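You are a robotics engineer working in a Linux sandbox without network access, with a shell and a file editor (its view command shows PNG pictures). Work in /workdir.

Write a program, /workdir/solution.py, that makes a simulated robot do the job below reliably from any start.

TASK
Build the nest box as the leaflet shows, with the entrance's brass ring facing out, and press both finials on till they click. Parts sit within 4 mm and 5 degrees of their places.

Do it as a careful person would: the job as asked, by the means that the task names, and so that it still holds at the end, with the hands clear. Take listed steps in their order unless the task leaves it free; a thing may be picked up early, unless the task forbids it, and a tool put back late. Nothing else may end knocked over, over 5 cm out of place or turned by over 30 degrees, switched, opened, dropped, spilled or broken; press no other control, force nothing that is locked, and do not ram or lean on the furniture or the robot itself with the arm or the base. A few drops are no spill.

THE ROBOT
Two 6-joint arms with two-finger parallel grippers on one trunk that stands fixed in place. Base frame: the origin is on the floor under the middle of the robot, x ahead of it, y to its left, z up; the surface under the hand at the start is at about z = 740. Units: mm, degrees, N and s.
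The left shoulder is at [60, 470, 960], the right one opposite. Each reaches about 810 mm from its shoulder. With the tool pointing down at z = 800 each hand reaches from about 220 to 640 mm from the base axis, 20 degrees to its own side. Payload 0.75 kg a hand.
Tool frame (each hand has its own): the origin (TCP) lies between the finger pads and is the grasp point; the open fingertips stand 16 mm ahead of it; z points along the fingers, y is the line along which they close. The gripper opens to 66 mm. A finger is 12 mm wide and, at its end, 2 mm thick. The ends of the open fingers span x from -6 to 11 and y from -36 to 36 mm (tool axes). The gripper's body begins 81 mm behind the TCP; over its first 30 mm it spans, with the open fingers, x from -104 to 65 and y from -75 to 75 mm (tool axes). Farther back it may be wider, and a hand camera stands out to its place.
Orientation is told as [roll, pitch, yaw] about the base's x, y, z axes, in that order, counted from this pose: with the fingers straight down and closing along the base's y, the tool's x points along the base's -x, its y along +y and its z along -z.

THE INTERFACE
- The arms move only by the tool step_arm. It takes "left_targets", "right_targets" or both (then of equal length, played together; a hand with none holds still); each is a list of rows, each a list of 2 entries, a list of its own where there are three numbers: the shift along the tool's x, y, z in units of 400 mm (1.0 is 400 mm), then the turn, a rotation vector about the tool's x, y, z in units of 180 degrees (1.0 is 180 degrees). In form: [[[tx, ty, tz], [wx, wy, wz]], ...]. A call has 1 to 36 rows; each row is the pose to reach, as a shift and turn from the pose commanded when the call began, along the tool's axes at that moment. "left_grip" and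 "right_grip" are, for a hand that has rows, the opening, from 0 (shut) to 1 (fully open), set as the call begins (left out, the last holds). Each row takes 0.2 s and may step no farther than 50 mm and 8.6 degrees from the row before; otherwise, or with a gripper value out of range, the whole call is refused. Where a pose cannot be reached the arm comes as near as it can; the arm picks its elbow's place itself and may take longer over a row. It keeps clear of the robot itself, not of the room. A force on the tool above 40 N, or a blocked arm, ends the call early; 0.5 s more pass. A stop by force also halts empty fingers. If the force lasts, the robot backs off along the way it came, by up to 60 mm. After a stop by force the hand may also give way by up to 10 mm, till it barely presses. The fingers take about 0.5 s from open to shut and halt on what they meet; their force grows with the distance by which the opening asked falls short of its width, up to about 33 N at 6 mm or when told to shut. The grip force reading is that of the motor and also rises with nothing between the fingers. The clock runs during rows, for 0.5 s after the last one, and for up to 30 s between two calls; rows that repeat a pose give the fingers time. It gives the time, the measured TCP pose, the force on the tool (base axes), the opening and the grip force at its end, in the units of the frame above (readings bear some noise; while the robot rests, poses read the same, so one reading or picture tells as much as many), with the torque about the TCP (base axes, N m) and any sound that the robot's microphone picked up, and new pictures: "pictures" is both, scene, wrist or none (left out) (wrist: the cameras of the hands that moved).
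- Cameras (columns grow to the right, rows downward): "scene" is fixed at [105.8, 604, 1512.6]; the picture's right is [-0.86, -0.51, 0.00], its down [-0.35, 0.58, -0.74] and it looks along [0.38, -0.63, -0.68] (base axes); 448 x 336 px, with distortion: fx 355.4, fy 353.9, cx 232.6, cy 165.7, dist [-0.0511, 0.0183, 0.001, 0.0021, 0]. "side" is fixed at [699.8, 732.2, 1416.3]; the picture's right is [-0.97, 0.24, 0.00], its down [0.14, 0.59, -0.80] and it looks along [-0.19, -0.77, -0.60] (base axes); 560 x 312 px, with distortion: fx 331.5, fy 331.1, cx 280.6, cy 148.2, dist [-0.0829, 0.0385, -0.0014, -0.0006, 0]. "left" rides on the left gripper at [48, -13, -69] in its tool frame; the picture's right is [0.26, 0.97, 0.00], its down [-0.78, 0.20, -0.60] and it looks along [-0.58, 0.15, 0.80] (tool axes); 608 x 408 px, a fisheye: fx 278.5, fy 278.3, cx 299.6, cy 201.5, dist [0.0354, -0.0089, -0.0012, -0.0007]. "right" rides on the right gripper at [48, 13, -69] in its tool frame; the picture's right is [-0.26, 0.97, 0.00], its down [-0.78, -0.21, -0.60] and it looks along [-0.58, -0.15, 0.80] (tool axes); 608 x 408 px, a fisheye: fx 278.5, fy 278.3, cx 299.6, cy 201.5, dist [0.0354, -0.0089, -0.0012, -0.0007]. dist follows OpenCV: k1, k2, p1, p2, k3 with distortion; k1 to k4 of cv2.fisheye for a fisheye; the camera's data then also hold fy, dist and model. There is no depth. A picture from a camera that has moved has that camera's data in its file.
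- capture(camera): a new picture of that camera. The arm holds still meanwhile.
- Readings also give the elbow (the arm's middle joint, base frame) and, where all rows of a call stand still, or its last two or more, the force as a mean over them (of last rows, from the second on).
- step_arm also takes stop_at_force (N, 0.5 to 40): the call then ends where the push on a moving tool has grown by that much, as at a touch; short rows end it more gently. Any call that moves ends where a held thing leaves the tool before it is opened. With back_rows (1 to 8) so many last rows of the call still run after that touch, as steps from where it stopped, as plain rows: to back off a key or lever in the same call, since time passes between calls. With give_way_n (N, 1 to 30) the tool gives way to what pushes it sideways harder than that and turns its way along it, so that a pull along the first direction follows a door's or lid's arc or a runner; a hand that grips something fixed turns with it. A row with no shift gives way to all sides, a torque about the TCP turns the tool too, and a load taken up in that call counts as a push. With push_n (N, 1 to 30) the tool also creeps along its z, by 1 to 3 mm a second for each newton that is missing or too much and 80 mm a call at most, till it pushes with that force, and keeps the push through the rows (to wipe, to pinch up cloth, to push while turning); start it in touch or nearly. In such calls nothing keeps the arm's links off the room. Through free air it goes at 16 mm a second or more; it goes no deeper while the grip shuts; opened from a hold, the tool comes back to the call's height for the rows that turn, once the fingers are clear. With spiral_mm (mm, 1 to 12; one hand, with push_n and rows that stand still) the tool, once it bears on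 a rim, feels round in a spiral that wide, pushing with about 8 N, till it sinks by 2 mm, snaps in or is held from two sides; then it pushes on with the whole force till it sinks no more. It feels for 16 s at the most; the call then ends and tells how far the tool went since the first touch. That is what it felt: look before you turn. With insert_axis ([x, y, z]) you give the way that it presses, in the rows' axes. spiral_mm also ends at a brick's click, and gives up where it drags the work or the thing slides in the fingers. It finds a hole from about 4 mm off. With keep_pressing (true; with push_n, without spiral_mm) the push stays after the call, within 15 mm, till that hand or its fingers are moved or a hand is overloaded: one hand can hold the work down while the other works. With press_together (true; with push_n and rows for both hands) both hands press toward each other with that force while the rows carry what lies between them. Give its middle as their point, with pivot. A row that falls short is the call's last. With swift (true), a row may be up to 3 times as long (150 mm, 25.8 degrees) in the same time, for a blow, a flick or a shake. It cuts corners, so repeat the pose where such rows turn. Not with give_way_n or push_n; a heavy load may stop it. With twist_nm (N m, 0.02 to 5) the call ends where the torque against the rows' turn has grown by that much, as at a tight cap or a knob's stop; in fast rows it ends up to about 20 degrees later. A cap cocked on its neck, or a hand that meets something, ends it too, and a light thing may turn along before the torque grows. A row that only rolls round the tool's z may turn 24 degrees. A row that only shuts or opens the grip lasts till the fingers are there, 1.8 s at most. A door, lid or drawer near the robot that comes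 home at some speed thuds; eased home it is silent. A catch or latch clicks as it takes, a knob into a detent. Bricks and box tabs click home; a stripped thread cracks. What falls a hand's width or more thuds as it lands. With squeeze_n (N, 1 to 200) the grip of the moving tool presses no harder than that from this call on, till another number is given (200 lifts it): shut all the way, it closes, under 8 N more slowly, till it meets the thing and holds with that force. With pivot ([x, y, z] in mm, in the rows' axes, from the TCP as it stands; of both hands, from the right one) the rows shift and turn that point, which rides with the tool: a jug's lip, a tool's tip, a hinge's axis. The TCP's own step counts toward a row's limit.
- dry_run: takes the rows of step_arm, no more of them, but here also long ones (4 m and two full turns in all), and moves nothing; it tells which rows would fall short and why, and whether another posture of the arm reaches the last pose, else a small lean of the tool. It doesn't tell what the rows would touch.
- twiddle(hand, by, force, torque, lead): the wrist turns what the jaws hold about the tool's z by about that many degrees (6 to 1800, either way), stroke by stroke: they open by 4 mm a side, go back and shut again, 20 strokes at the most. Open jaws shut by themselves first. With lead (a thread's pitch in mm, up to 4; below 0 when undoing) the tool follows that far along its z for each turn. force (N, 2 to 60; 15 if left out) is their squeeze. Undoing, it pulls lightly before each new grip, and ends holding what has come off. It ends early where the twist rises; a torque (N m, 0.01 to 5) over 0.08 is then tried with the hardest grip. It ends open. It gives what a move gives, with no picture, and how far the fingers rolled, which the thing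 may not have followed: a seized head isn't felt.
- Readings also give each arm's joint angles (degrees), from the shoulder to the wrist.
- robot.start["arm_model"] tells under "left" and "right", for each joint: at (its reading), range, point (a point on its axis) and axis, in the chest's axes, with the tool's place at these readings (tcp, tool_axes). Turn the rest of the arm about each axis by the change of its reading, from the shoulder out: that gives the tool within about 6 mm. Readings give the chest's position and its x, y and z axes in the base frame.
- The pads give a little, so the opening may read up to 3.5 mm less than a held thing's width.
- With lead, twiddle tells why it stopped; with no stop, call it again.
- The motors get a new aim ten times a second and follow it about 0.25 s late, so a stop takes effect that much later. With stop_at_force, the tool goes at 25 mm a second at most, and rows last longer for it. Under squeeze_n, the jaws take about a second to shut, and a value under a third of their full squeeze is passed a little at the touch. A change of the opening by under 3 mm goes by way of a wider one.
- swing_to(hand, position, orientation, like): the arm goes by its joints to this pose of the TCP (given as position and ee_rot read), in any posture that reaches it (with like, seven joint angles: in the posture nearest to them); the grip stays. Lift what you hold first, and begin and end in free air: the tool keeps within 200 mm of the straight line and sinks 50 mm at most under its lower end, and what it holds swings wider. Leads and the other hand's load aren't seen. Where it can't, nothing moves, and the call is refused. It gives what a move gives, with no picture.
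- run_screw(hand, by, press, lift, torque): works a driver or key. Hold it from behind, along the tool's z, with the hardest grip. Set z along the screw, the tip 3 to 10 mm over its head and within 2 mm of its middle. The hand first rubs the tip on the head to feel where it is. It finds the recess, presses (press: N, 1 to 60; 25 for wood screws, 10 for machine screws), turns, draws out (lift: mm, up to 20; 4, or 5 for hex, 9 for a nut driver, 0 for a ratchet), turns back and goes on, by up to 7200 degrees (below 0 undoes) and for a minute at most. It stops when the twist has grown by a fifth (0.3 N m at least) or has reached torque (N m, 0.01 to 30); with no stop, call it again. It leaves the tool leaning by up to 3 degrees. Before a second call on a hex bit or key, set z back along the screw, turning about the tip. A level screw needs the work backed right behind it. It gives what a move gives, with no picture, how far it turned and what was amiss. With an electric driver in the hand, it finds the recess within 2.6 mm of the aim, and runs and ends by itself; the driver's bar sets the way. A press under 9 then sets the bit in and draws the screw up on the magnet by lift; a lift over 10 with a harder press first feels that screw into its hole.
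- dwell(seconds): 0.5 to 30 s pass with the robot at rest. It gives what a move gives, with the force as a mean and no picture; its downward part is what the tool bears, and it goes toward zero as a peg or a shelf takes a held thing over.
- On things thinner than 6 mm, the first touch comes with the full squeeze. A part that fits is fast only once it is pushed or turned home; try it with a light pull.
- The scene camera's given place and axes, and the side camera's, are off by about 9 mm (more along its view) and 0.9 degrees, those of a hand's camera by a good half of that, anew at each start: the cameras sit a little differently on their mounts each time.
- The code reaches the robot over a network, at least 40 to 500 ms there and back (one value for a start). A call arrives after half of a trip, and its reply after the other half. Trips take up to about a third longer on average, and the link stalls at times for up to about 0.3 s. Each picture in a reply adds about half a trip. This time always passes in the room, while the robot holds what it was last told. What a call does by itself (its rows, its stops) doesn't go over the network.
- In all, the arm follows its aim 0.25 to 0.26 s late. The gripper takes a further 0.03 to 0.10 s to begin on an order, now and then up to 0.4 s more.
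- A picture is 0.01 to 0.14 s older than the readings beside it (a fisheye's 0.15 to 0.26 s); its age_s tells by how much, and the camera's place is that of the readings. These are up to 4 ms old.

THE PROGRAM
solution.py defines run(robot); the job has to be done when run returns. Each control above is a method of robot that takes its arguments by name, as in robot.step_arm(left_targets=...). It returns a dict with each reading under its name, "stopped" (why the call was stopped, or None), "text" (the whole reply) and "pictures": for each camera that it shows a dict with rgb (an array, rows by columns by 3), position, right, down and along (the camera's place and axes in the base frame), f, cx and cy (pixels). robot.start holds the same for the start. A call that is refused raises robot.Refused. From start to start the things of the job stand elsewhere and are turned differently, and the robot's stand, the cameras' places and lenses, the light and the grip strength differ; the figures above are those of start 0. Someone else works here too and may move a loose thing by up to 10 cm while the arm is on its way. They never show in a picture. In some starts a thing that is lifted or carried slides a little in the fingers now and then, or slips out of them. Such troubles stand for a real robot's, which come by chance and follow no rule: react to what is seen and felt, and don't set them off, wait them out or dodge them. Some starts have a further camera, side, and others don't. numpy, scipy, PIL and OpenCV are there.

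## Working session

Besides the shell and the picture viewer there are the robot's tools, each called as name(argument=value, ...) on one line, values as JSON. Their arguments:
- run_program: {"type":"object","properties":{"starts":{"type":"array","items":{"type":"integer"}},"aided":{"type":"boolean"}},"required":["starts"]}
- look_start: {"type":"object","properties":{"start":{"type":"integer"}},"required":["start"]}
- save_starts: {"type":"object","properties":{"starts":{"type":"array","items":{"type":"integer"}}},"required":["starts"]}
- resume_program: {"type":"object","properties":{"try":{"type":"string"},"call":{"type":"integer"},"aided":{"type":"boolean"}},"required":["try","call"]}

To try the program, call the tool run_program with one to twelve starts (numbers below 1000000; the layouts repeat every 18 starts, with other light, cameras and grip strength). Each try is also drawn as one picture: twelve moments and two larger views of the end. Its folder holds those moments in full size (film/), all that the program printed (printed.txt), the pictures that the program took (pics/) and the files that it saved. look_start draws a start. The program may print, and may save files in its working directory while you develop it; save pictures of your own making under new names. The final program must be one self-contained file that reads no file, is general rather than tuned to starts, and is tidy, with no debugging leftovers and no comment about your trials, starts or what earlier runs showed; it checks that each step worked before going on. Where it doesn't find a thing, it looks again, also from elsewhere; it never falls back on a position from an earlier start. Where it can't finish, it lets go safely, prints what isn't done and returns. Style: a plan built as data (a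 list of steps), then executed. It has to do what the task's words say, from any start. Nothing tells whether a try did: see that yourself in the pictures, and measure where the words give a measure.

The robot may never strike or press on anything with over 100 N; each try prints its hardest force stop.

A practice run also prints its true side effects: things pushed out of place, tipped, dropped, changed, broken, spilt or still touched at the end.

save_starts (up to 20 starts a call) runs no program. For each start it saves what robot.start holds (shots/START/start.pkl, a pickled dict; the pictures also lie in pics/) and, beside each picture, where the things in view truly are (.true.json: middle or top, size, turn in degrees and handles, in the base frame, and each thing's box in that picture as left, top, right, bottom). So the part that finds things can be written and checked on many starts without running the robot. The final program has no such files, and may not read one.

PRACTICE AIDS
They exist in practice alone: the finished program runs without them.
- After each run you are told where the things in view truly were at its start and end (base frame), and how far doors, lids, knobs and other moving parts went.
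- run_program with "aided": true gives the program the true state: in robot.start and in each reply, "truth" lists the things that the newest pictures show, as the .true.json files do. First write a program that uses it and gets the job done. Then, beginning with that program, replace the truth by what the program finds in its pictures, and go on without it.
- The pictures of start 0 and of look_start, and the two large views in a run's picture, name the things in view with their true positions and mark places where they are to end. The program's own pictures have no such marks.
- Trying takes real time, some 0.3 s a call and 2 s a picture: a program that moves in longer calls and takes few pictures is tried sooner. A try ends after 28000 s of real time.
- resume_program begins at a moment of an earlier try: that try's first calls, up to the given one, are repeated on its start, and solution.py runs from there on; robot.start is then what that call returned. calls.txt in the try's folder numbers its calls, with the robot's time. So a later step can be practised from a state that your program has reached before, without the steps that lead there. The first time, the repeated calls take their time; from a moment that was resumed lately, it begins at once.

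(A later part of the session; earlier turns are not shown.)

```bash
cd /workdir; cat src/e_find.py src/f_paths.py src/g_drive.py
```

```text
# ---------------------------------------------------------------- finding things

RACKS = {'post rack': ('post', [(x, 0, 20) for x in (-97.5, -32.5, 32.5, 97.5)], (-14, -14, 0), (14, 14, 140)),
         'wall rack': ('wall', [(0, y, 8) for y in (-75, -25, 25, 75)], (-47.5, -4, 20), (47.5, 4, 139)),
         'roof rack': ('roof', [(0, y, 8) for y in (-25, 25)], (-88, -5, 20), (88, 5, 110))}
LYING = {'perch': 6.6, 'gable': 0.0, 'ridge': 0.0, 'finial': 0.0}
ANYWHERE = np.array([[180, -600], [880, -600], [880, 650], [180, 650]], np.float32)


def footprint(shape, *poses):
    return cv2.convexHull(np.vstack([apply(T, shape.corners)[:, :2] for T in poses]).astype(np.float32))[:, 0]


def apart(a, b):
    """About how far two convex outlines lie apart; below 0 where they overlap."""
    ways = unit(np.vstack([np.roll(outline, 1, 0) - outline for outline in (a, b)])[:, ::-1] * [1, -1])
    a, b = a @ ways.T, b @ ways.T
    return np.maximum(a.min(0) - b.max(0), b.min(0) - a.max(0)).max()


def depth_in(outline, points):
    """How far each point lies inside the convex outline."""
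    inward = unit(np.roll(outline, -1, 0) - outline)[:, ::-1] * [-1, 1]
    return (points[..., :2] @ inward.T - (outline * inward).sum(1)).min(-1)


def table_grid(step, low=ANYWHERE.min(0), high=ANYWHERE.max(0)):
    return np.moveaxis(np.mgrid[low[0]:high[0]:step, low[1]:high[1]:step, TABLE:TABLE + 1][..., 0], 0, -1)


class View:
    """A picture and its readings. For each colour, a map tells where that colour is, where the bare table is, and
    where nothing can be told."""

    def __init__(self, arm, shot, reply):
        self.arm, self.shot, self.reply = arm, shot, reply
        self.tone = np.log(cv2.GaussianBlur(shot.rgb.astype(np.float32), (0, 0), 0.8) + 8)

    def settle(self, world):
        """Notes where the camera is and blanks what is already known."""
        arm, shot = self.arm, self.shot
        self.back = inv(arm.camera()).astype(np.float32)
        self.open = np.zeros(shot.rgb.shape[:2], np.float32)
        cv2.circle(self.open, shot.centre.astype(int), 292, 1, -1)
        for shape, back, margin in world.screens(arm):
            self.blank(shape, inv(back), 3 if margin < 0 else 12)
        pixels = self.pixels(table_grid(12, (330, -400), (640, 450)))
        tones = shot.sample(self.tone, pixels)[shot.sample(self.open, pixels) > 0.9]
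        if len(tones) > 60:
            arm.table_tone = np.median(tones[tones[:, 0] - tones[:, 1] < np.percentile(tones[:, 0] - tones[:, 1], 70)], 0)
        r, g, b = np.moveaxis(self.tone - arm.table_tone, -1, 0)
        warm, blue, light = r - g, b - g, (r + g + b) / 3
        self.colours = {'table': (np.abs(warm) < 0.08) & (blue < 0.05) & (light < 0.33) & (light > -0.8),
                        'white': (np.abs(warm - 0.05) < 0.08) & (light > 0.33), 'teal': warm < -0.2,
                        'wood': (warm > 0.13) & (warm < 0.62), 'red': warm > 0.62}

    def blank(self, shape, T, margin):
        for corners in shape.hulls:
            ends = apply(T, corners)
            points = np.vstack([(ends + (ends[:, None] - ends) * part).reshape(-1, 3) for part in (0.25, 0.5)] + [ends])
            points = points[points[:, 2] > 0.25 * norm(points)]
            if len(points):
                hull = cv2.convexHull(self.shot.project(points).astype(np.int32))
                cv2.fillConvexPoly(self.open, hull, 0)
                cv2.polylines(self.open, [hull], True, 0, margin)

    def pixels(self, points):
        return self.shot.project(points.astype(np.float32) @ self.back[:3, :3].T + self.back[:3, 3]).astype(np.float32)

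    def liking(self, colour):
        return self.open * (np.where(self.colours[colour], 1, -0.3) - 0.9 * self.colours['table']).astype(np.float32)


def table_outline(views):
    grid = table_grid(6)
    votes = sum(view.shot.sample(view.open * (view.colours['table'] - np.float32(0.3)), view.pixels(grid))
                for view in views)
    labels = cv2.connectedComponents(cv2.morphologyEx((votes > 0.5).astype(np.uint8), cv2.MORPH_OPEN, np.ones((5, 5))))[1]
    bare = (labels > 0) & (np.bincount(labels.ravel())[labels] > 150)
    if not bare.any():
        raise Trouble('the table is not in sight')
    return cv2.convexHull(grid[bare][:, :2].astype(np.float32))[:, 0]


class Likeness:
    """What a thing looks like as it rests on the table; it looks the same again after a turn by period."""

    def __init__(self, shape, colour, period, rest=np.eye(4), coloured=slice(None)):
        self.shape, self.colour, self.period, self.rest = shape, colour, period, rest
        hulls = shape.hulls[coloured]
        random, sizes = np.random.default_rng(0), np.array([ConvexHull(h).area for h in hulls])
        picks = [hulls[i] for i in random.choice(len(hulls), 60, p=sizes / sizes.sum())]
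        self.inner = np.array([random.dirichlet(np.full(len(h), 1.5 / len(h))) @ h * 0.8 + 0.2 * h.mean(0) for h in picks])
        outline = footprint(shape, rest)
        ways = circle((0, 0, 0), UP, 1, 16)[:, :2]
        self.halo = apply(inv(rest), np.pad(outline[(outline @ ways.T).argmax(0)] + 12 * ways, ((0, 0), (0, 1))))
        self.step = float(np.clip(shape.radius / 11, 6, 18))

    def poses(self, spots):
        """The poses for rows of x, y and yaw."""
        T = np.tile(pose((0, 0, TABLE)), (len(spots), 1, 1))
        c, s = np.cos(np.radians(spots[:, 2])), np.sin(np.radians(spots[:, 2]))
        T[:, :2, 3], T[:, 0, 0], T[:, 1, 1], T[:, 1, 0], T[:, 0, 1] = spots[:, :2], c, c, s, -s
        return (T @ self.rest).astype(np.float32)

    def pixels(self, view, spots, points):
        T = self.poses(spots)
        return view.pixels(points.astype(np.float32) @ T[:, :3, :3].transpose(0, 2, 1) + T[:, None, :3, 3])

    def by_colour(self, views, spots, count=60):
        return np.array([view.shot.sample(view.like, self.pixels(view, spots, self.inner[:count])).mean(1)
                         for view in views])

    def rate(self, views, spots, blur):
        """For each view and spot, how well the colour and the edges agree, and how much bare table lies around."""
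        colour, edges, halo = self.by_colour(views, spots), [], []
        for view in views:
            eye = apply(inv(view.back @ self.poses(spots[:1])[0]), np.zeros(3))
            points, tangents, _ = self.shape.outline(eye, 0.01)
            if blur < 4:
                keep = ~self.shape.hides(eye, points)
                points, tangents = points[keep], tangents[keep]
            pick = np.linspace(0, len(points) - 1, 90).astype(int)
            pixels, ends = (self.pixels(view, spots, points[pick] + k * tangents[pick]) for k in (0, 1))
            u, v = np.moveaxis(unit(ends - pixels), -1, 0)
            grain = view.shot.sample(view.shot.grain(blur), pixels)
            agree = (grain[..., 0] * (v * v - u * u) - grain[..., 1] * 2 * u * v) * blur ** 0.5
            edges.append((agree * view.shot.sample(view.open, pixels)).mean(1))
            halo.append(view.shot.sample(view.open * view.colours['table'], self.pixels(view, spots, self.halo)).mean(1))
        return colour, np.array(edges), np.array(halo)

    def score(self, views, spots, blur):
        colour, edges, halo = self.rate(views, spots, blur)
        return (colour + 2 * edges + 0.5 * halo).sum(0)

    def hunt(self, views, table, taken=()):
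        """The best pose on the table clear of the outlines taken, its score, and its best marks in any one view."""
        for view in views:
            view.like = view.liking(self.colour)
        table = cv2.convexHull(cv2.boxPoints(cv2.minAreaRect(table)))[:, 0]
        spots = table_grid(self.step, table.min(0), table.max(0)).reshape(-1, 3) * [1, 1, 0]
        spots = spots[depth_in(table, spots) > 14]
        for outline in taken:
            spots = spots[depth_in(outline, spots) < 0]
        yaws = np.arange(0, self.period, math.degrees(self.step / self.shape.radius))
        rough = np.max([self.by_colour(views, spots + [0, 0, yaw], 8).sum(0) for yaw in yaws[::1 + len(yaws) // 5]], 0)
        spots = spots[np.argsort(-rough)[:min(300, (rough > 0.1).sum())]]
        if not len(spots):
            return None, 0, np.zeros(3)
        spots = (spots[:, None] + np.outer(yaws, UP)).reshape(-1, 3)
        spots = spots[np.argsort(-self.by_colour(views, spots, 20).sum(0))[:1200]]
        spots = spots[np.argsort(-self.score(views, spots, 4))]
        found, random = [], np.random.default_rng(0)
        size = np.array([1, 1, 57 / self.shape.radius]) * self.step
        while len(spots) and len(found) < 6:
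            best = spots[0]
            spots = spots[norm((spots - best) / size) > 2.5]
            for share in (0.6, 0.3, 0.12):
                tries = np.vstack([best, best + share * size * random.normal(size=(80, 3))])
                scores = self.score(views, tries, 2)
                best = tries[scores.argmax()]
            found.append((scores.max(), best))
        score, best = max(found, key=lambda option: option[0])
        marks = np.array(self.rate(views, best[None], 2))[..., 0]
        return self.poses(best[None])[0].astype(float), score, marks[:, (marks[0] + 2 * marks[1]).argmax()]


def rack_likeness(name):
    kind, places, low, high = RACKS[name]
    shape = Shape().box(SHAPES[name].low, SHAPES[name].high)
    for place in np.array(places):
        shape.box(place + low, place + high)
    return Likeness(shape.finish(), 'teal' if kind == 'roof' else 'wood', 180, coloured=slice(kind == 'roof', None))


def house_likeness(floor, parts):
    """The floor board with the parts that sit on it, turned by less than an eighth of a turn from how it stood."""
    shape, roofs = Shape().join(floor.shape, np.eye(4)), sum(part.kind == 'roof' for part in parts)
    for part in sorted(parts, key=lambda part: part.kind == 'roof'):
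        shape.join(part.shape, part.local)
    return Likeness(shape.finish(), 'teal' if roofs else 'wood', 90, pose(R=rz(yaw_of(floor.pose()) - 45)),
                    slice(-roofs, None))


PANEL = Shape().prism([(-76, 0), (-73, 0), (79, 264), (76, 264)], -215, 215, axes=(0, 2, 1)).finish(40)
LIKENESS = {name: rack_likeness(name) for name in RACKS} | {
    'leaflet': Likeness(PANEL, 'white', 360), 'floor': Likeness(SHAPES['floor'], 'wood', 90),
    'gable': Likeness(SHAPES['gable'], 'wood', 180), 'ridge': Likeness(SHAPES['ridge'], 'white', 180),
    'finial': Likeness(SHAPES['finial'], 'red', 1),
    'perch': Likeness(SHAPES['perch'], 'wood', 360, pose((9, 0, LYING['perch'])))}
# ---------------------------------------------------------------- free paths

BEAM = Shape().box((-200, -650, 700), (175, 650, 830), edges=False).finish(40)


def gap_between(a, A, b, B, within):
    if norm(apply(A, a.middle) - apply(B, b.middle)) > a.radius + b.radius + within:
        return within
    T = inv(B) @ A
    corners = apply(T, a.corners)
    if (corners.min(0) > b.high + within).any() or (corners.max(0) < b.low - within).any():
        return within
    return min(b.gap(apply(T, a.skin), within), a.gap(apply(inv(T), b.skin), within))


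class Room:
    """What one arm has to keep clear of. others lists the other arm's postures; load is what rides with the tool."""

    def __init__(self, world, arm, ignore=(), others=None, planned=()):
        self.arm = arm
        bodies = [body for body in world.bodies if body not in ignore]
        self.things = [(body.shape, body.pose(), 0.0) for body in bodies if body.carrier() is not arm]
        self.things += [(BEAM, np.eye(4), 10.0), *planned]
        self.load = [(body.shape, inv(arm.tool()) @ body.pose()) for body in bodies if body.carrier() is arm]
        other = world.other(arm)
        for q in [other.q] if others is None else others:
            self.things += [(shape, T, 20.0) for shape, T in other.bulk(q, other.width)]
            if others and other.held:
                self.things.append((other.held.shape, other.tool(q) @ other.held.local, 20.0))
        self.middles = np.array([apply(T, shape.middle) for shape, T, _ in self.things])
        self.radii = np.array([shape.radius + extra for shape, _, extra in self.things])

    def gap(self, movers, within=30.0, enough=-1e9):
        for shape, T in movers:
            within = min(within, (shape.corners @ T[2, :3]).min() + T[2, 3] - TABLE)
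            for i in np.nonzero(norm(self.middles - apply(T, shape.middle)) < self.radii + shape.radius + within)[0]:
                thing, place, extra = self.things[i]
                within = min(within, gap_between(shape, T, thing, place, max(0.0, within + extra)) - extra)
                if within < enough:
                    return within
        return within

    def gap_at(self, q, width, within=30.0, enough=-1e9):
        T = self.arm.tool(q)
        movers = [(shape, T @ local) for shape, local in self.load] + self.arm.bulk(q, width)
        return self.gap(movers, within, enough)

    def passable(self, a, b, width, ends):
        """Whether the straight way in joint space is free; less room is asked for near the tight ends."""
        length, gone = max(1.0, travel_length(b - a)), 0.0
        while gone < length:
            q = a + (b - a) * gone / length
            needed = min([28.0 if self.load else 18.0] + [gap - 3 + 0.12 * travel_length(q - end) for end, gap in ends])
            gap = self.gap_at(q, width, 60.0, needed)
            if gap < needed:
                return False
            gone += max(8.0, gap - needed + 8)
        return True

    def route(self, start, goal, width):
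        """Joint angles to pass through on a free way to goal."""
        arm, random = self.arm, np.random.default_rng(0)
        ends = [(q, self.gap_at(q, width)) for q in (start, goal)]
        trees = [[[start]], [[goal]]]
        if self.passable(start, goal, width, ends):
            return [goal]
        for attempt in range(260):
            mine, theirs = trees[attempt % 2], trees[1 - attempt % 2]
            branch = mine[0 if attempt < 8 else random.integers(len(mine))]
            if attempt < 8:
                q = arm.solve(shifted(arm.tool(branch[-1]), UP * (50 + 45 * (attempt // 2))))
            else:
                q = branch[-1] + random.uniform(0, 0.7) * (theirs[0][0] - branch[-1]) * random.integers(2)
                q = np.clip(q + random.normal([0, -12, 0, 0, 0, 0], [8, 12, 12, 12, 15, 12]), LOWEST, HIGHEST)
            if q is None or not self.passable(branch[-1], q, width, ends):
                continue
            mine.append(branch + [q])
            for other in sorted(theirs, key=lambda way: travel_length(np.diff([q] + way[::-1], axis=0)).sum())[:3]:
                if self.passable(q, other[-1], width, ends):
                    way = mine[-1] + other[::-1]
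                    return (way[::-1] if attempt % 2 else way)[1:]
        note('  no way', *ends[0], *ends[1], len(trees[0]), len(trees[1]))
        raise Trouble('no free way for the %s arm' % arm.name)


def travel_length(change):
    """About how far the hand's outermost point goes with this change of the joints."""
    return norm(change * LEVER) * 1.2


def vantage(world, arm, points, distance, cost, shun=(), others=None):
    """Joint angles from which the arm's camera sees the points well. cost rates the direction of view."""
    points = np.atleast_2d(points)
    centre, eye = points.mean(0), arm.mount()[:3, 3]
    straight = math.degrees(math.atan2(*(centre - arm.shoulder)[1::-1]))
    ray = unit([-0.36, 0.1 * -arm.side, 1.0])
    options = []
    for heading, tilt, roll in itertools.product(range(-80, 81, 20), range(-15, 76, 15), (0, 150, -150, 75, -75)):
        R = aim((0, 0, 0), straight + heading, tilt, roll)[:3, :3]
        if all(R @ ray @ old < 0.94 for old in shun):
            far = np.array([1.0, 1.3, 1.7, 2.3])
            tools = np.array([pose(centre - R @ (eye + ray * distance * k), R) for k in far])
            prices = 30 * (far - 1) + arm.strain(tools) + cost(R @ ray)
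            options += [(price + travel_length(q - arm.q) / 60, q)
                        for price, q in zip(prices, arm.solve_all(tools)) if price < math.inf]
    room, best = Room(world, arm, others=others), (math.inf, None)
    for price, q in sorted(options, key=lambda option: option[0])[:400]:
        if price > best[0]:
            break
        if room.gap_at(q, OPEN, 25.0, 24.0) > 24:
            hidden = world.hidden(arm, points, arm.camera(q))
            best = min(best, (price + 120 * hidden.mean(), q), key=lambda option: option[0])
    return best[1]
# ---------------------------------------------------------------- driving the arms

FRICTION = np.array([0.16, 1.1, 0.33, 0.25, 0.25, 0.2])
RUN, LEAST_RUN = 16.0, np.array([0.35, 0.6, 0.5, 0.0, 0.5, 0.0])
STIFFNESS = np.array([2.0, 2.6, 4.6, 0.9, 0.9, 0.9])


def miss_of(T, goal):
    return np.concatenate([goal[:3, 3] - T[:3, 3], turn_of(goal[:3, :3] @ T[:3, :3].T)])


def stray(T, goal, points, axis):
    """How far the points, which ride with the tool, lie from where they would be at goal: across axis and along it."""
    off = apply(T @ inv(goal), points).reshape(-1, 3) - points
    return norm(off - np.outer(off @ axis, axis)).max(), (off @ axis).min()


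class Driver:
    """Moves the arms. Each joint trails its command by its friction, so the command leads by that much."""

    def __init__(self, robot):
        self.robot, self.world = robot, World(robot.start)
        self.reply, self.sounds = robot.start, []

    def call(self, name, **arguments):
        self.reply = getattr(self.robot, name)(**arguments)
        self.world.read(self.reply)
        self.sounds.append(str(self.reply.get('heard')))
        return self.reply

    def send(self, arm, commands, width=None, rest=0, **extra):
        """Plays joint commands as rows; tells whether they all ran."""
        rows, before = [], arm.command
        for q in commands:
            step = inv(arm.chain(before)[2]) @ arm.chain(q)[2]
            count = int(max(norm(step[:3, 3]) / 42, norm(turn_of(step)) / 7.5, np.abs(q - before).max() / 12)) + 1
            rows += list(np.linspace(before, q, count + 1)[1:])
            before = q
        rows += [before] * rest
        for part in np.array_split(rows, 1 + (len(rows) - 1) // 36):
            back = inv(arm.chain(arm.command)[2])
            targets = [twist_of(back @ arm.chain(q)[2]) for q in part]
            arguments = {arm.name + '_targets': [[(t[:3] / 400).tolist(), (t[3:] / 180).tolist()] for t in targets]}
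            if width is not None:
                arguments[arm.name + '_grip'] = min(1.0, width / OPEN)
            reply = self.call('step_arm', **arguments, **extra)
            arm.command = part[-1]
            short = reply['stopped'] or any('out of reach' in key for key in reply)
            if short:
                arm.command, arm.heading = arm.q.copy(), np.zeros(6)
            if arm.held and not self.holds(arm):
                raise Trouble('the %s left the fingers' % arm.held.kind)
            if short:
                return False
        return True

    @staticmethod
    def holds(arm):
        return arm.width > 0.4 * arm.grip.width

    def follow(self, arm, path, width=None, rest=0, trust=0.8):
        """Takes the joints through the angles in path, and learns by the share trust from where they end."""
        commands, mark = [], arm.command - arm.heading * FRICTION
        for q in path:
            going = np.abs(q - mark) > 0.15
            arm.heading = np.where(going, np.sign(q - mark), arm.heading)
            mark = np.where(going, q, mark)
            commands.append(q + arm.heading * FRICTION)
        if not self.send(arm, commands, width, rest):
            return False
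        arm.command = arm.command + trust * (arm.q + arm.heading * FRICTION - arm.command)
        return True

    def travel(self, arm, goal, width=None, tries=3):
        """Goes to the joint angles goal through free air."""
        wide = arm.width if width is None else max(width, arm.width)
        way = [arm.q] + Room(self.world, arm).route(arm.q, goal, wide)
        path = []
        for a, b in zip(way, way[1:]):
            count = 2 + int(max(travel_length(b - a) / 38, np.abs(b - a).max() / 7))
            part = np.arange(1, count + 1) / count
            path += list(a + (b - a) * (part - 0.6 * np.sin(2 * math.pi * part) / (2 * math.pi))[:, None])
        if not self.follow(arm, path, width, rest=1):
            # A nearly straight arm takes its own friction for a push.
            if not tries or arm.q[2] > 50:
                raise Trouble('the %s arm was stopped on its way' % arm.name)
            self.travel(arm, goal, width, tries - 1)

    @staticmethod
    def joints(arm, T):
        q = arm.solve(T, -5)
        if q is None:
            raise Trouble('the %s arm cannot reach' % arm.name)
        return q

    def line(self, arm, start, goal, step):
        count = 1 + int(max(norm(goal[:3, 3] - start[:3, 3]), 3 * norm(turn_of(inv(start) @ goal))) / step - 0.01)
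        return [self.joints(arm, blend(start, goal, i / count)) for i in range(1, count + 1)]

    def glide(self, arm, goal, step=12.0, start=None, **how):
        """Takes the tool straight to the pose goal."""
        return self.follow(arm, self.line(arm, arm.tool() if start is None else start, goal, step), **how)

    def run_up(self, arm, goal, axis, trust, point=None, past=0.0):
        """Backs off and comes along axis to goal, or so far past it, in even steps, so that each joint stops alike
        every time. Joints that would hardly move are set early and then kept still."""
        q = self.joints(arm, goal)
        rates = arm.rates(q, goal[:3, 3] if point is None else point) * np.repeat([1, 3], 3)[:, None]
        wanted = np.append(RUN * axis, np.zeros(3))
        way = np.linalg.lstsq(rates, wanted, rcond=0.01)[0]
        idle = np.abs(way) < LEAST_RUN
        aside = idle * LEAST_RUN * np.sign(rates.T @ wanted + [20, 0, 0, 0, 0, 0])
        way = np.linalg.lstsq(rates * ~idle, wanted, rcond=0.01)[0]
        first = RUN - min(past, 0.0)
        lefts = np.append(first, np.linspace(first, -past, 1 + round((first + past) / 4))) / RUN
        path = [q - way * left - aside * max(0, 1 - max(0, i - 1) / 2) for i, left in enumerate(lefts)]
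        self.follow(arm, path, trust=trust)

    def push(self, arm, force, point):
        """Commands the joints so far past where they are that the tool presses with this force at point."""
        torque = np.degrees(arm.rates(arm.q, point)[:3].T @ force) / 1000
        arm.heading = np.where(np.abs(torque) > 0.6 * FRICTION * STIFFNESS, np.sign(torque), 0)
        goal = arm.q + arm.heading * FRICTION + torque / STIFFNESS
        self.send(arm, np.linspace(arm.command, goal, 4)[1:], rest=1)

    def relax(self, arm):
        arm.heading = np.zeros(6)
        self.send(arm, [arm.q])

    def grip(self, arm, width):
        self.send(arm, [], width, rest=3)

    def photo(self, arm):
        return View(arm, Shot(self.robot.capture(camera=arm.name)['pictures'][arm.name]), self.reply)

    def look(self, arm, *questions):
        view = self.photo(arm)
        self.world.weigh(arm, view.shot, *questions)
        return view
```

```bash
cd /workdir; cat src/h_scout.py; cat src/k_plan.py; cat dev/aid.py dev/dbg.py
```

```text
# ---------------------------------------------------------------- looking around

STOCK = {'leaflet': 1, 'post rack': 1, 'wall rack': 1, 'roof rack': 1, 'ridge': 1, 'gable': 2, 'finial': 2, 'perch': 1}
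LOOKOUTS = [(280, 270, 1070, 10, -12, 0), (370, 90, 1040, 50, 35, 160), (540, 130, 1030, 35, 45, 160),
            (660, 300, 1030, 15, 45, 160)]
NOWHERE = pose((0, 0, -5000))


class Scout(Driver):

    @property
    def floor(self):
        return self.world.of_kind('floor')[0]

    def park(self, arm):
        goal = arm.solve(aim((300, -330 * arm.side, 1090), 25 * arm.side, 15))
        if travel_length(goal - arm.q) > 60:
            self.travel(arm, goal)

    def reach(self, arm, tools, width=None):
        """Goes to the first of these poses of the tool; the other arm makes way for them all."""
        world, other = self.world, self.world.other(arm)
        postures = [self.joints(arm, T) for T in tools]
        if not other.held:
            standing = [body for body in world.bodies if body is not arm.held]
            room, direct = Room(world, other, standing, postures), Room(world, arm, standing)
            ends = [(arm.q, direct.gap_at(arm.q, OPEN))]
            if room.gap_at(other.q, OPEN) < 15 or not direct.passable(arm.q, postures[0], OPEN, ends):
                self.park(other)
        self.travel(arm, postures[0], width)

    def face(self, arm, points, distance, cost, **wishes):
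        """Takes the arm to a good place to see the points from; tells whether it has one."""
        q = vantage(self.world, arm, points, distance, cost, **wishes)
        if q is not None:
            self.travel(arm, q, OPEN)
        return q is not None

    def review(self, views):
        """Takes in the pictures once more, with all that is known by now; yields each in its turn."""
        world = self.world
        for arm in world.arms:
            world.cov[arm.slot, arm.slot] += np.diag(0.2 * ARM_DOUBT) ** 2
        for view in views:
            world.read(view.reply)
            world.see(view.arm, view.shot)
            view.settle(world)
            yield view
        world.read(self.reply)
        world.table = table_outline(views)

    def hunt(self, likeness, views):
        """The pose of a thing of this likeness that is not yet known, or None."""
        taken = [footprint(body.shape, body.pose()) for body in self.world.bodies if body.middle()[2] > 0]
        T, _, (colour, edges, _) = likeness.hunt(views, self.world.table, taken)
        note('  hunt', likeness.colour, colour, edges)
        return T if colour + 2 * edges > (0.6 if likeness.shape is PANEL else 1.15) else None

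    def take_stock(self, kinds, views):
        world = self.world
        for kind in kinds:
            for _ in range(STOCK[kind] - len(world.of_kind(kind))):
                T = self.hunt(LIKENESS[kind], views)
                if T is None:
                    break
                found = [world.add(kind, T, found_doubt(kind))]
                if kind in RACKS:
                    found += [world.add(RACKS[kind][0], pose(place), [0.7, 0.7, 0.3, 0.5, 0.5, 1], found[0])
                              for place in RACKS[kind][1]]
                for view, body in itertools.product(views, found):
                    view.blank(body.shape, view.back @ body.pose(), 5)

    def find_floor(self, views):
        options = [(*LIKENESS['floor'].hunt([view], self.world.table)[:2], view) for view in views]
        T, score, view = max(options, key=lambda option: option[1])
        if score > 1.8:
            self.world.add('floor', T @ pose(R=rz(-90 * round(yaw_of(T) / 90))), ON_TABLE * [25, 25, 1, 1, 1, 5])
            views.sort(key=lambda other: other is not view)

    def groove_marks(self, view, post):
        """How well each quarter turn of the post suits this picture."""
        local, marks = post.local, []
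        for yaw in range(0, 360, 90):
            post.local = local @ pose(R=rz(yaw))
            trace = self.world.traces(view.arm, view.shot, [post]).get(post)
            strengths = view.shot.crossings(trace.pixels, trace.normals, 1)[1][:, 0] if trace else np.zeros(0)
            marks.append((strengths ** 2 / (strengths ** 2 + 100) - 0.4).sum())
        post.local = local
        return np.array(marks)

    def ring_marks(self, view, wall):
        """For each face of the wall, how much this picture speaks for a brass ring: it is yellower than the wood."""
        marks = []
        for y in (-4.5, 4.5):
            points = apply(wall.pose(), [circle((0, y, 102), (0, 1, 0), radius, 24) for radius in (20, 31)])
            pixels = view.pixels(points)
            shown = (view.shot.inside(pixels) & ~self.world.hidden(view.arm, np.vstack(points)).reshape(2, -1)).all(0)
            yellow = view.shot.sample(view.tone, pixels) @ [0.5, 0.5, -1]
            shown &= norm(pixels[0] - pixels[1]) > 3
            marks.append(((yellow[0] - yellow[1]) / 0.15 - 0.4).clip(-0.6, 1)[shown].sum())
        return np.array(marks)

    def tell_apart(self, views):
        """Finds which way the posts' grooves face, and which wall is the entrance and where its ring is."""
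        world = self.world
        posts, walls = world.of_kind('post'), world.of_kind('wall')
        grooves, rings = np.zeros((len(posts), 4)), np.zeros((len(walls), 2))
        for view in self.review(views):
            grooves += [self.groove_marks(view, post) for post in posts]
            rings += [self.ring_marks(view, wall) for wall in walls]
        note('votes', *(grooves - grooves.max(1)[:, None]), *rings)
        for post, marks in zip(posts, grooves):
            world.relabel(post, 'post', 90 * marks.argmax())
        for number, face in sorted(np.ndindex(rings.shape), key=lambda index: -rings[index]):
            if rings.max() > 25:
                break
            T = walls[number].pose() @ pose((0, 0, 102), rz(180 * face))
            arm, ring = world.arms[int(T[1, 3] < 0)], apply(T, circle((0, -5, 0), (0, 1, 0), 20, 8))
            if self.face(arm, ring, 220, lambda way: 100 * abs(way @ T[:3, 1] - 0.7)):
                view = self.look(arm)
                view.settle(world)
                rings += [self.ring_marks(view, wall) for wall in walls]
        if rings.max() <= 15:
            raise Trouble('could not tell which wall is the entrance')
        number, face = np.unravel_index(rings.argmax(), rings.shape)
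        world.relabel(walls[number], 'entrance', 180 * face)

    def further_views(self, views):
        """Yields new pictures of the spots on the table that the views show least."""
        world = self.world
        spots = table_grid(40).reshape(-1, 3)
        spots = spots[depth_in(world.table, spots) > 20]
        for body in world.bodies:
            if body.middle()[2] > 0:
                spots = spots[depth_in(footprint(body.shape, body.pose()), spots) < -10]
        while len(spots):
            shown = sum(view.shot.sample(view.open, view.pixels(spots[None]))[0] for view in views)
            spot = spots[(shown + (spots[:, 0] - 500).clip(0) / 150).argmin()]
            spots = spots[norm(spots - spot) > 130]
            view = self.inspect(spot)
            if view:
                yield view

    def inspect(self, spot, *questions):
        """A picture of this spot of the table from well above, or None."""
        for arm in sorted(self.world.arms, key=lambda arm: norm(arm.shoulder - spot)):
            if not arm.held:
                if not self.world.other(arm).held:
                    self.park(self.world.other(arm))
                if self.face(arm, spot, 290, lambda way: 60 * (1 + way[2])):
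                    view = self.look(arm, *questions)
                    view.settle(self.world)
                    return view
        return None

    def survey(self):
        """Finds all the parts, and with them how the arms and their cameras truly stand."""
        world = self.world
        world.forget()
        views = [self.photo(arm) for arm in world.arms]
        for arm in world.arms:
            self.park(world.other(arm))
            for x, y, z, heading, tilt, roll in LOOKOUTS:
                self.travel(arm, arm.solve(aim((x, -y * arm.side, z), heading * arm.side, tilt, roll * arm.side), -3))
                views.append(self.photo(arm))
        self.identify(views)

    def identify(self, views):
        world = self.world
        list(self.review(views))
        for view in itertools.chain([None], itertools.islice(self.further_views(views), 10)):
            views += [view] if view else []
            if not world.of_kind('floor'):
                self.find_floor(views)
                list(self.review(views))
            self.take_stock(['leaflet', *RACKS], views)
            if all(world.of_kind(kind) for kind in RACKS) and not world.of_kind('entrance'):
                self.tell_apart(views)
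            self.take_stock(STOCK, views)
            missing = [kind for kind, count in (STOCK | {'floor': 1}).items()
                       if kind != 'leaflet' and len(world.of_kind(kind)) < count]
            if not missing:
                list(self.review(views))
                return
        raise Trouble('could not find: ' + ', '.join(missing))

    def audit(self, view):
        """Marks the loose things that the picture should show and does not."""
        world = self.world
        doubtful = [body for body in world.of_kind('floor', *LYING)
                    if body.holder is None and body.marks.seen > 15 and body.fit < 0.55]
        if doubtful:
            view.settle(world)
        for body in doubtful:
            likeness, T = LIKENESS[body.kind], body.pose()
            points = apply(T, likeness.inner)
            body.local = NOWHERE
            pixels = view.pixels(points)
            pixels = pixels[view.shot.inside(pixels) & ~world.hidden(view.arm, points)]
            body.local = T
            if len(pixels) > 25:
                body.lost |= view.shot.sample(view.colours['table'].astype(np.float32), pixels[None]).mean() > 0.4

    def relocate(self, part):
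        """Finds a thing anew that is not where it was."""
        world, before = self.world, part.pose()
        riders = [body for body in world.bodies if body.holder is part]
        likeness = house_likeness(part, riders) if riders else LIKENESS[part.kind]
        for arm in world.arms:
            if arm.tool()[2, 3] < TABLE + 130 and not arm.held:
                self.glide(arm, shifted(arm.tool(), UP * 70))
        first = self.inspect(before[:3, 3] * [1, 1, 0] + UP * TABLE)
        world.put(part, NOWHERE, ON_TABLE)
        views = []
        for view in filter(None, itertools.chain([first], itertools.islice(self.further_views(views), 10))):
            view.settle(world)
            views.append(view)
            T = self.hunt(likeness, views)
            if T is not None:
                world.lay(part, T @ pose(R=rz(likeness.period * round(yaw_of(inv(T) @ before) / likeness.period))))
                world.see(view.arm, view.shot)
                part.lost = False
                note('RELOCATED', part.kind, before[:3, 3], part.pose()[:3, 3], part.fit)
                return
        raise Hopeless('could not find the %s again' % part.kind)


# ---------------------------------------------------------------- the plan

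PLACES = [
    ('far right post', post_place(1, -1)), ('far left post', post_place(1, 1)),
    ('near right post', post_place(-1, -1)), ('near left post', post_place(-1, 1)),
    ('right wall', wall_place('wall', 0)), ('back wall', wall_place('wall', 90)), ('left wall', wall_place('wall', 180)),
    ('entrance wall', wall_place('entrance', -90)), ('perch', PERCH_PLACE),
    ('back gable', gable_place(1)), ('front gable', gable_place(-1)),
    ('left roof board', roof_place(1)), ('right roof board', roof_place(-1)), ('ridge bar', RIDGE_PLACE),
    ('back finial', finial_place(1)), ('front finial', finial_place(-1)),
]
PLAN = [
    ('find the parts', Builder.survey),
    ('bring the floor board within reach', Builder.prepare, [place for _, place in PLACES]),
    *[('fit the ' + name, Builder.fit, place) for name, place in PLACES],
    ('take the hands clear', Builder.retire),
]
TRIES = 6


def carry_out(builder, skill, *arguments):
    for attempt in range(TRIES):
        try:
            if attempt:
                builder.recover()
            builder.find_lost()
            return skill(builder, *arguments)
        except Trouble as trouble:
            note('TROUBLE', trouble)
            if attempt == TRIES - 1 or isinstance(trouble, Hopeless):
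                raise


def run(robot):
    builder = Builder(robot)
    for number, (_, *step) in enumerate(PLAN):
        try:
            carry_out(builder, *step)
        except (Trouble, robot.Refused) as trouble:
            builder.give_up()
            print('Stopped:', trouble)
            print('Not done:', '; '.join(step[0] for step in PLAN[number:]))
            return
        note('STEP', number)
    print('The nest box is built.')
def truth_scene(things):
    out=[];posts=[];walls=[];roofs=[]
    for t in things:
        n=t['name'];c=np.array(t['centre'],float);y=t['yaw']
        if 'floor' in n: out.append(['floor',pose(c-[0,0,9],rz(y))])
        elif 'post' in n: out.append(['post',pose(c-[0,0,68],rz(y))]);posts.append(c)
        elif 'wall' in n: out.append(['entrance' if 'entr' in n else 'wall',pose(c-[0,0,69],rz(y))]);walls.append(c)
        elif 'gable' in n: out.append(['gable',pose([c[0],c[1],740],rz(y))])
        elif 'roof' in n: out.append(['roof',pose(c-[0,0,55])]);roofs.append(c)
        elif 'ridge' in n: out.append(['ridge',pose([c[0],c[1],740],rz(y))])
        elif 'finial' in n: out.append(['finial',pose([c[0],c[1],740])])
        elif 'perch' in n: out.append(['perch',pose([c[0],c[1],746.6],rz(y+90))@pose([9,0,0])])
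    if len(posts)==4: out.append(['post rack',pose([*np.mean(posts,0)[:2],740])])
    if len(walls)==4: out.append(['wall rack',pose([*np.mean(walls,0)[:2],740])])
    if len(roofs)==2: out.append(['roof rack',pose([*np.mean(roofs,0)[:2],740])])
    return out
def seed(world,things):
    for k,T in truth_scene(things):
        d=np.array([.7,.7,.3,.5,.5,1]) if k in('post','wall','entrance','roof','perch') else ON_TABLE*.7
        world.add(k,T,d)
def overlay(world,arm,shot,z=1.5,text=''):
    im=cv2.resize(shot.rgb,None,fx=z,fy=z,interpolation=cv2.INTER_CUBIC)
    for b,t in world.traces(arm,shot,[0,1]+world.bodies,0.016).items():
        col=(0,255,255) if not isinstance(b,Body) else (0,255,0) if b.fit>=.5 else (255,0,255)
        for u,v in t.pixels: cv2.circle(im,(int((u+.5)*z*4-2),int((v+.5)*z*4-2)),3,col,-1,cv2.LINE_AA,2)
    cv2.putText(im,text,(4,16),0,.5,(255,255,0),1)
    return im
import pickle, time, os
np.set_printoptions(suppress=True,linewidth=200,precision=1)
class Tap:
    def __init__(s,robot): s.r=robot; s.start=robot.start; s.Refused=robot.Refused; s.log=[('start',{},robot.start)]
    def __getattr__(s,n):
        def f(**kw):
            r=getattr(s.r,n)(**kw); s.log.append((n,kw,r))
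            odd=[k for k in r if not k.startswith(('left_','right_','chest','left joints','right joints','stopped in')) and k not in('time','text','stopped','pictures','truth','taken','stops so far')]
            if r.get('stopped') or odd: note('  !',r.get('stopped'),{k:r[k] for k in odd})
            return r
        return f
def keep(d,name):
    w=d.world; st=dict(cov=w.cov,table=w.table,arms=[{k:v for k,v in a.__dict__.items() if k not in('held','grip')} for a in w.arms],
        bodies=[(b.kind,b.local,None if b.holder is None else b.holder.name if isinstance(b.holder,Arm) else w.bodies.index(b.holder),b.home) for b in w.bodies])
    pickle.dump(st,open(name+'.pkl','wb')); note('KEPT',name,'time',d.reply['time'])
def note(*a):
    def f(x): return round(float(x),2) if isinstance(x,float) else tuple(map(f,x)) if isinstance(x,tuple) else x
    with open('notes.txt','a') as o: print(len(TAPPED.log)-1,*map(f,a),file=o)
    if a[0]=='STEP': keep(D,f'k{a[1]}')
    if a[0]=='STEP' and a[1]==globals().get('LAST',99): raise SystemExit
Plain,plain_run=Builder,run
class Builder(Plain):
    def __init__(d,r):
        global D
        D=d; Plain.__init__(d,r)
    def look(d,arm,*q):
        v=Plain.look(d,arm,*q); n=len(d.robot.log)-1
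        cv2.imwrite(f'o{n:04d}.jpg',overlay(d.world,arm,v.shot,1.5,f'{n} {arm.name}')[...,::-1])
        bad=[f'{b.kind}:{b.fit*100:.0f}/{b.marks.seen}' for b in d.world.bodies if b.marks.seen>25 and b.fit<.5]
        if bad: note('   poor',*bad)
        return v
def run(robot):
    global TAPPED
    TAPPED=Tap(robot); t0=time.time(); pickle.dump(robot.start,open('start.pkl','wb'))
    try: plain_run(TAPPED)
    except SystemExit: pass
    except Exception as e:
        import traceback; note(traceback.format_exc()); print('FAILED',repr(e))
    finally:
        keep(D,'last'); pickle.dump(TAPPED.log,open('log.pkl','wb')); print('real',round(time.time()-t0),'cpu',round(time.process_time()))
```

```bash
cd /workdir; cat src/i_grips.py
```

```text
# ---------------------------------------------------------------- grips and places

X, Y = np.eye(3)[:2]


class Grip:
    """The tool's pose in a part's frame. A loose grip will only do to bring the part nearer."""

    def __init__(self, T, width, price, loose, spare):
        self.T, self.width, self.price, self.loose = T, width, price, loose
        self.open, self.loosed = min(OPEN, width + spare), width + 8


def pinches(point, closing, ahead, tilts, width, price=0.0, loose=False, spare=16):
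    grips = []
    for tilt, y in itertools.product(tilts, (closing, -closing)):
        z = turn(closing * tilt) @ ahead
        T = pose(point, np.array([np.cross(y, z), y, z]).T) @ pose(-PAD)
        grips.append(Grip(T, width, price + (tilt / 40) ** 2, loose, spare))
    return grips


def around(point, tilts, width, **how):
    return [g for yaw in range(0, 360, 15) for g in pinches(point, rz(yaw) @ Y, -UP, tilts, width, **how)]


TILTS = (0, 12, -12, 24, -24, 36, -36, 48, -48, 60, -60, 72, -72)
WALL_GRIPS = [g for x, z in itertools.product((0, 12, -12, 24, -24), (110, 119, 129))
              for g in pinches((x, 0, z), Y, -UP, TILTS, 8, (x / 16) ** 2 + ((z - 110) / 11) ** 2)]
WALL_GRIPS += [g for x in (36, -36) for g in pinches((x, 0, 119), Y, -UP, TILTS, 8, 2, loose=True)]
GRIPS = {
    'post': [g for closing, z in itertools.product((X, Y), (106, 72, 128))
             for g in pinches((0, 0, z), closing, -UP, TILTS, 28, abs(z - 106) / 12, loose=z > 110)],
    'wall': WALL_GRIPS, 'entrance': WALL_GRIPS,
    'gable': pinches((0, 0, 42), Y, -UP, TILTS, 24) + around((0, 0, 84), (20, 40, 60), 7.7, price=3, loose=True),
    'roof': [g for end, inset in itertools.product((1, -1), (4, 12))
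             for g in pinches((0, 0, 55 + end * (55 - inset)), Y, -end * UP, TILTS, 10, 1 - inset / 12)],
    'ridge': [g for x in (0, 25, -25, 65, -65)
              for g in pinches((x, 0, 14), Y, -UP, TILTS, 46, (x / 25) ** 2, loose=abs(x) > 30)],
    'finial': around((0, 0, 13), (0, 15, 30, 45, 60), 22),
    'perch': pinches((-19, 0, 4), Y, -UP, (-14, -24, -36), 13.2)
    + pinches((-19, 0, 4), Y, -UP, (0, 18, 36, -50), 13.2, loose=True),
    'floor': [g for quarter, y in itertools.product(range(0, 360, 90), (PITCH, -PITCH))
              for g in pinches(rz(quarter) @ [72, y, 18], rz(quarter) @ X, -UP, (0, 12, -12, 24, -24), 16, spare=8)],
}
GRIPS = {kind: [g for g in grips if gap_between(SHAPES['palm'], g.T, SHAPES[kind], np.eye(4), 12) > 10]
         for kind, grips in GRIPS.items()}
HALF_TURN = [np.eye(4), pose(R=rz(180))]
SAME = {
    'floor': [np.eye(4)], 'post': [np.eye(4)], 'entrance': [np.eye(4)], 'wall': HALF_TURN, 'gable': HALF_TURN,
    'ridge': HALF_TURN, 'roof': HALF_TURN + [pose((0, 0, 110), rx(180)) @ T for T in HALF_TURN],
    'finial': [pose(R=rz(a)) for a in range(0, 360, 15)], 'perch': [pose(R=rx(a)) for a in range(0, 360, 15)],
}


class Place:
    """Where a part sits in the floor board's frame. It goes in along axis by depth; its points meet parts of the
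    kind onto. It may be let go while it is short of its seat by slack."""

    def __init__(self, kind, T, axis, depth, points, onto, slack=3.2):
        self.kind, self.T, self.axis, self.depth, self.onto, self.slack = kind, T, unit(axis), depth, onto, slack
        self.mouth = apply(T, points) - self.axis * depth

    def at(self, out):
        return shifted(self.T, -self.axis * out)

    def frame(self, world):
        """The floor board's pose, bent to suit where the mating parts truly stand."""
        floor = world.of_kind('floor')[0]
        mates = [body for body in world.of_kind(self.onto) if body.home is not None]
        if not mates:
            return floor.pose()
        mates = [min(mates, key=lambda body: norm(apply(body.home, body.shape.middle) - p)) for p in self.mouth]
        found = np.array([apply(mate.local @ inv(mate.home), p) for mate, p in zip(mates, self.mouth)])
        R = turn(np.degrees(np.cross(unit(self.mouth[-1] - self.mouth[0]), unit(found[-1] - found[0]))))
        return floor.pose() @ pose(found.mean(0), R) @ pose(-self.mouth.mean(0))


class Berth(Place):
    """The slot in a rack that a part came from."""

    def __init__(self, kind, rack, T):
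        points = [(0, 0, -16)] if kind == 'post' else [(46, 0, 0), (-46, 0, 0)]
        super().__init__(kind, T, -UP, 16 if kind == 'post' else 20, points, None)
        self.rack = rack

    def frame(self, world):
        return self.rack.pose()


def post_place(x, y):
    return Place('post', pose((x * PITCH, y * PITCH, 18), rz(math.degrees(math.atan2(y, x)) + 135)), -UP, 16,
                 [(0, 0, -16)], None)


def wall_place(kind, yaw):
    return Place(kind, pose(R=rz(yaw)) @ pose((0, -PITCH, 18)), -UP, 140, [(46, 0, 0), (-46, 0, 0)], 'post')


def gable_place(x):
    return Place('gable', pose((x * PITCH, 0, 158), rz(90)), -UP, 12, [(PITCH, 0, 0), (-PITCH, 0, 0)], 'post')


def roof_place(y):
    out, up = unit([0, y, 1]), unit([0, -y, 1])
    T = pose([0, y * 53.9, 190.1] + 5 * out - 55 * up, np.array([np.cross(out, up), out, up]).T)
    return Place('roof', T, -out, 15, [(PITCH, -5, 55), (-PITCH, -5, 55)], 'gable')


def finial_place(x):
    return Place('finial', pose((x * PITCH, 0, 251)), -UP, 10, [(0, 0, 0)], 'gable')


PERCH_PLACE = Place('perch', pose((-60, 0, 78)), X, 16, [(16, 0, 0)], 'entrance')
RIDGE_PLACE = Place('ridge', pose((0, 0, 229)), -UP, 32, [(PITCH, 0, 0), (-PITCH, 0, 0)], 'gable', slack=7)
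HOUSE = Shape().box((-95, -80, 0), (80, 80, 160), edges=False).prism(
    [(-100, 150), (100, 150), (0, 270)], -88, 88, axes=(1, 2, 0), edges=False).finish(15)
REACH_BACK, LIFT, HOVER = 50.0, 40.0, 4.5


def backed(T, part=1.0):
    """Where the hand waits before it takes the grip T, and where it goes after letting go."""
    T = np.array(T)
    way = unit(0.6 * (UP - T[..., 2:3, 1] * T[..., :3, 1]) - T[..., :3, 2])
    T[..., :3, 3] += part * REACH_BACK * way
    return T


class Station:
    """Where a hand takes or leaves a part. Each of the ways is a row of the part's poses that ends at rest. With a
    site, the hand also keeps clear of the house that is to stand there."""

    def __init__(self, world, part, ways, tight=False, site=None):
        self.world, self.part, self.ways, self.tight, self.site = world, part, np.array(ways), tight, site
        self.grips, self.known, self.rooms = GRIPS[part.kind], {}, {}
        tools = self.ways[:, ::-1, None] @ np.array([grip.T for grip in self.grips])
        self.tools = np.concatenate([tools, backed(tools[:, :1], 0.4), backed(tools[:, :1])], 1)
        self.price = {arm: arm.strain(self.tools).max(1) for arm in world.arms}

    def room(self, arm):
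        if arm not in self.rooms:
            planned = [] if self.site is None else [(HOUSE, self.site, 0.0)]
            self.rooms[arm] = Room(self.world, arm, [self.part], (), planned)
        return self.rooms[arm]

    def fits(self, arm, T, width):
        room, hand = self.room(arm), arm.hand(T, width)
        if self.tight and self.part.kind == 'roof':
            # The lower finger stays against the board as the hand opens, and may just brush the other board.
            hand = arm.hand(T, 5.0)
        return room.gap(hand[:2], 2.0, 0.8) >= 0.8 and room.gap(hand[2:] + arm.links(arm.solve(T)), 9.0, 8.0) >= 8

    def free(self, arm, way, number):
        """Whether the arm and its hand are clear of everything with this grip."""
        if (arm, way, number) not in self.known:
            grip = self.grips[number]
            width = grip.loosed if self.tight else grip.open
            self.known[arm, way, number] = all(self.fits(arm, T, width) for T in self.tools[way, :, number])
        return self.known[arm, way, number]


def resting(world, part, T, site=None):
    return Station(world, part, [[shifted(T, UP * LIFT) @ same, T @ same] for same in SAME[part.kind]], site=site)


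def seat(world, part, place, frame):
    outs = (place.depth + HOVER + RUN, place.depth / 2, 0)
    return Station(world, part, [[frame @ place.at(out) @ same for out in outs] for same in SAME[part.kind]], True)


Move = collections.namedtuple('Move', 'price part arm grip way')


def firm(arm, grip):
    return not grip.loose


def anyhow(arm, grip):
    return True


def prices(source, target, allowed):
    return np.array([source.price[arm][0] + target.price[arm]
                     + [grip.price if allowed(arm, grip) else np.inf for grip in source.grips]
                     for arm in source.world.arms])


def moves(source, target, allowed=firm, limit=1000):
    """Yields the moves from source to target in one grip, the best first."""
    total = prices(source, target, allowed)
    for index in np.argsort(total, None)[:min(limit, np.isfinite(total).sum())]:
        side, way, number = np.unravel_index(index, total.shape)
        arm = source.world.arms[side]
        if source.free(arm, 0, number) and target.free(arm, way, number):
            yield Move(total[side, way, number], source.part, arm, source.grips[number], way)


def cheapest(*arguments):
    return next(moves(*arguments), None)


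def arms_apart(T, *both):
    """Whether the arms of two moves keep clear of each other while both grip the part at T."""
    ours, theirs = (move.arm.bulk(move.arm.solve(T @ move.grip.T), move.grip.open) for move in both)
    return all(gap_between(*a, *b, 21) > 20 for a, b in itertools.product(ours, theirs))


def passing(source, target, allowed):
    """The price, the two moves and the pose in the air by which a part goes from one hand to the other."""
    world, part, options = source.world, source.part, []
    rolls = (90, -90) if part.kind == 'roof' else (0,)
    for x, z, roll, yaw in itertools.product((300, 370), (900, 980, 1060), rolls, range(0, 360, 30)):
        T = pose((x, 0, z), rz(yaw) @ rx(roll)) @ pose(-part.shape.middle)
        if source.room(world.arms[0]).gap([(part.shape, T)]) > 25:
            air = Station(world, part, [[T]])
            least = prices(source, air, anyhow).min((1, 2))[::-1] + prices(air, target, allowed).min((1, 2))
            options.append((least.min(), world.arms[1 - least.argmin()], air, T))
    best = (math.inf, None, None, None)
    for least, giver, air, T in sorted(options, key=lambda option: option[0]):
        if least + 2 >= best[0]:
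            break
        takes = moves(air, target, lambda arm, grip: arm is not giver and allowed(arm, grip), 150)
        for second in itertools.islice(takes, 6):
            gives = moves(source, air, lambda arm, grip: arm is giver
                          and norm(apply(grip.T, PAD) - apply(second.grip.T, PAD)) > 34, 60)
            first = next((move for move in gives if arms_apart(T, move, second)), None)
            if first and first.price + second.price < best[0]:
                best = (first.price + second.price, first, second, T)
    return best


# ---------------------------------------------------------------- room on the table

SITE, SITE_YAW = np.array([365.0, 45.0]), -5.0


def on_table(world, outline, margin):
    return depth_in(world.table, outline).min() >= margin


def site_for(world):
    """Where both arms can work on the floor board, with its mortises over the table and nothing fixed in its way."""
    floor, best = world.of_kind('floor')[0], (math.inf, None)
    outlines = [footprint(body.shape, body.pose()) for body in world.of_kind('leaflet', *RACKS)]
    yaw = max(SITE_YAW, yaw_of(floor.pose()) - 25)
    for x, y in itertools.product(range(330, 500, 5), range(-60, 121, 5)):
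        T = pose((x, y, TABLE), rz(yaw))
        if on_table(world, apply(T, np.pad(CORNERS, ((0, 0), (0, 1)))), 8):
            there, swept = footprint(floor.shape, T), footprint(floor.shape, floor.pose(), T)
            price = (((x, y) - SITE) ** 2 / [600, 400]).sum()
            price += sum(max(0.0, 25 - apart(outline, there)) ** 2 / 30 + 100 * (apart(outline, swept) < 0)
                         for outline in outlines)
            best = min(best, (price, T), key=lambda option: option[0])
    if best[1] is None:
        raise Trouble('no room on the table to build')
    return best[1]


def in_way(world, part, site, swept):
    """Whether a loose part lies where the floor board has to pass, or too near the site to be taken later."""
    outline = footprint(part.shape, part.pose())
    if apart(outline, swept) < 12:
        return True
    if apart(outline, footprint(HOUSE, site)) > 90:
        return False
    later = resting(world, part, part.pose(), site)
    move = cheapest(later, later, anyhow)
    return move is None or move.price > 6


def free_spots(world, part, area):
    """Poses on the table where the part would lie clear of the area and of all else, the handiest first."""
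    others = [footprint(body.shape, body.pose()) for body in world.bodies if body is not part] + [area]
    yaws = {'finial': [0], 'perch': [-40, -10, 20]}.get(part.kind, range(0, 180, 30))
    spots = []
    for x, y, yaw in itertools.product(range(250, 641, 30), range(-570, 631, 30), yaws):
        T = pose((x, y, TABLE - part.shape.low[2]), rz(yaw))
        outline = footprint(part.shape, T)
        if math.hypot(x - 60, abs(y) - 470) < 640 and on_table(world, outline, 10):
            if all(apart(outline, other) > 22 for other in others):
                room = min(apart(outline, other) for other in others)
                spots.append((norm(T[:2, 3] - part.middle()[:2]) / 200 + 80 / room, T))
    return sorted(spots, key=lambda spot: spot[0])


def staging(world, part, place, frame, area):
    """The price, a move that sets the part down where it can well be taken for its place, and that spot."""
    source, target = resting(world, part, part.pose()), seat(world, part, place, frame)
    spots, rated, detour = free_spots(world, part, area), [], 12
    for price, T in spots[:80] + spots[80::1 + len(spots) // 160]:
        spot = resting(world, part, T, frame)
        least = price + prices(source, spot, anyhow).min() + min(detour, prices(spot, target, firm).min())
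        rated.append((least, price, spot, T))
    best = (math.inf, None, None)
    for least, price, spot, T in sorted(rated, key=lambda option: option[0]):
        if least + 1 >= best[0]:
            break
        first = cheapest(source, spot, anyhow, 200)
        if first:
            second = cheapest(spot, target, firm, 200)
            price += first.price + min(detour, second.price if second else detour)
            best = min(best, (price, first, T @ SAME[part.kind][first.way]), key=lambda option: option[0])
    return best
```

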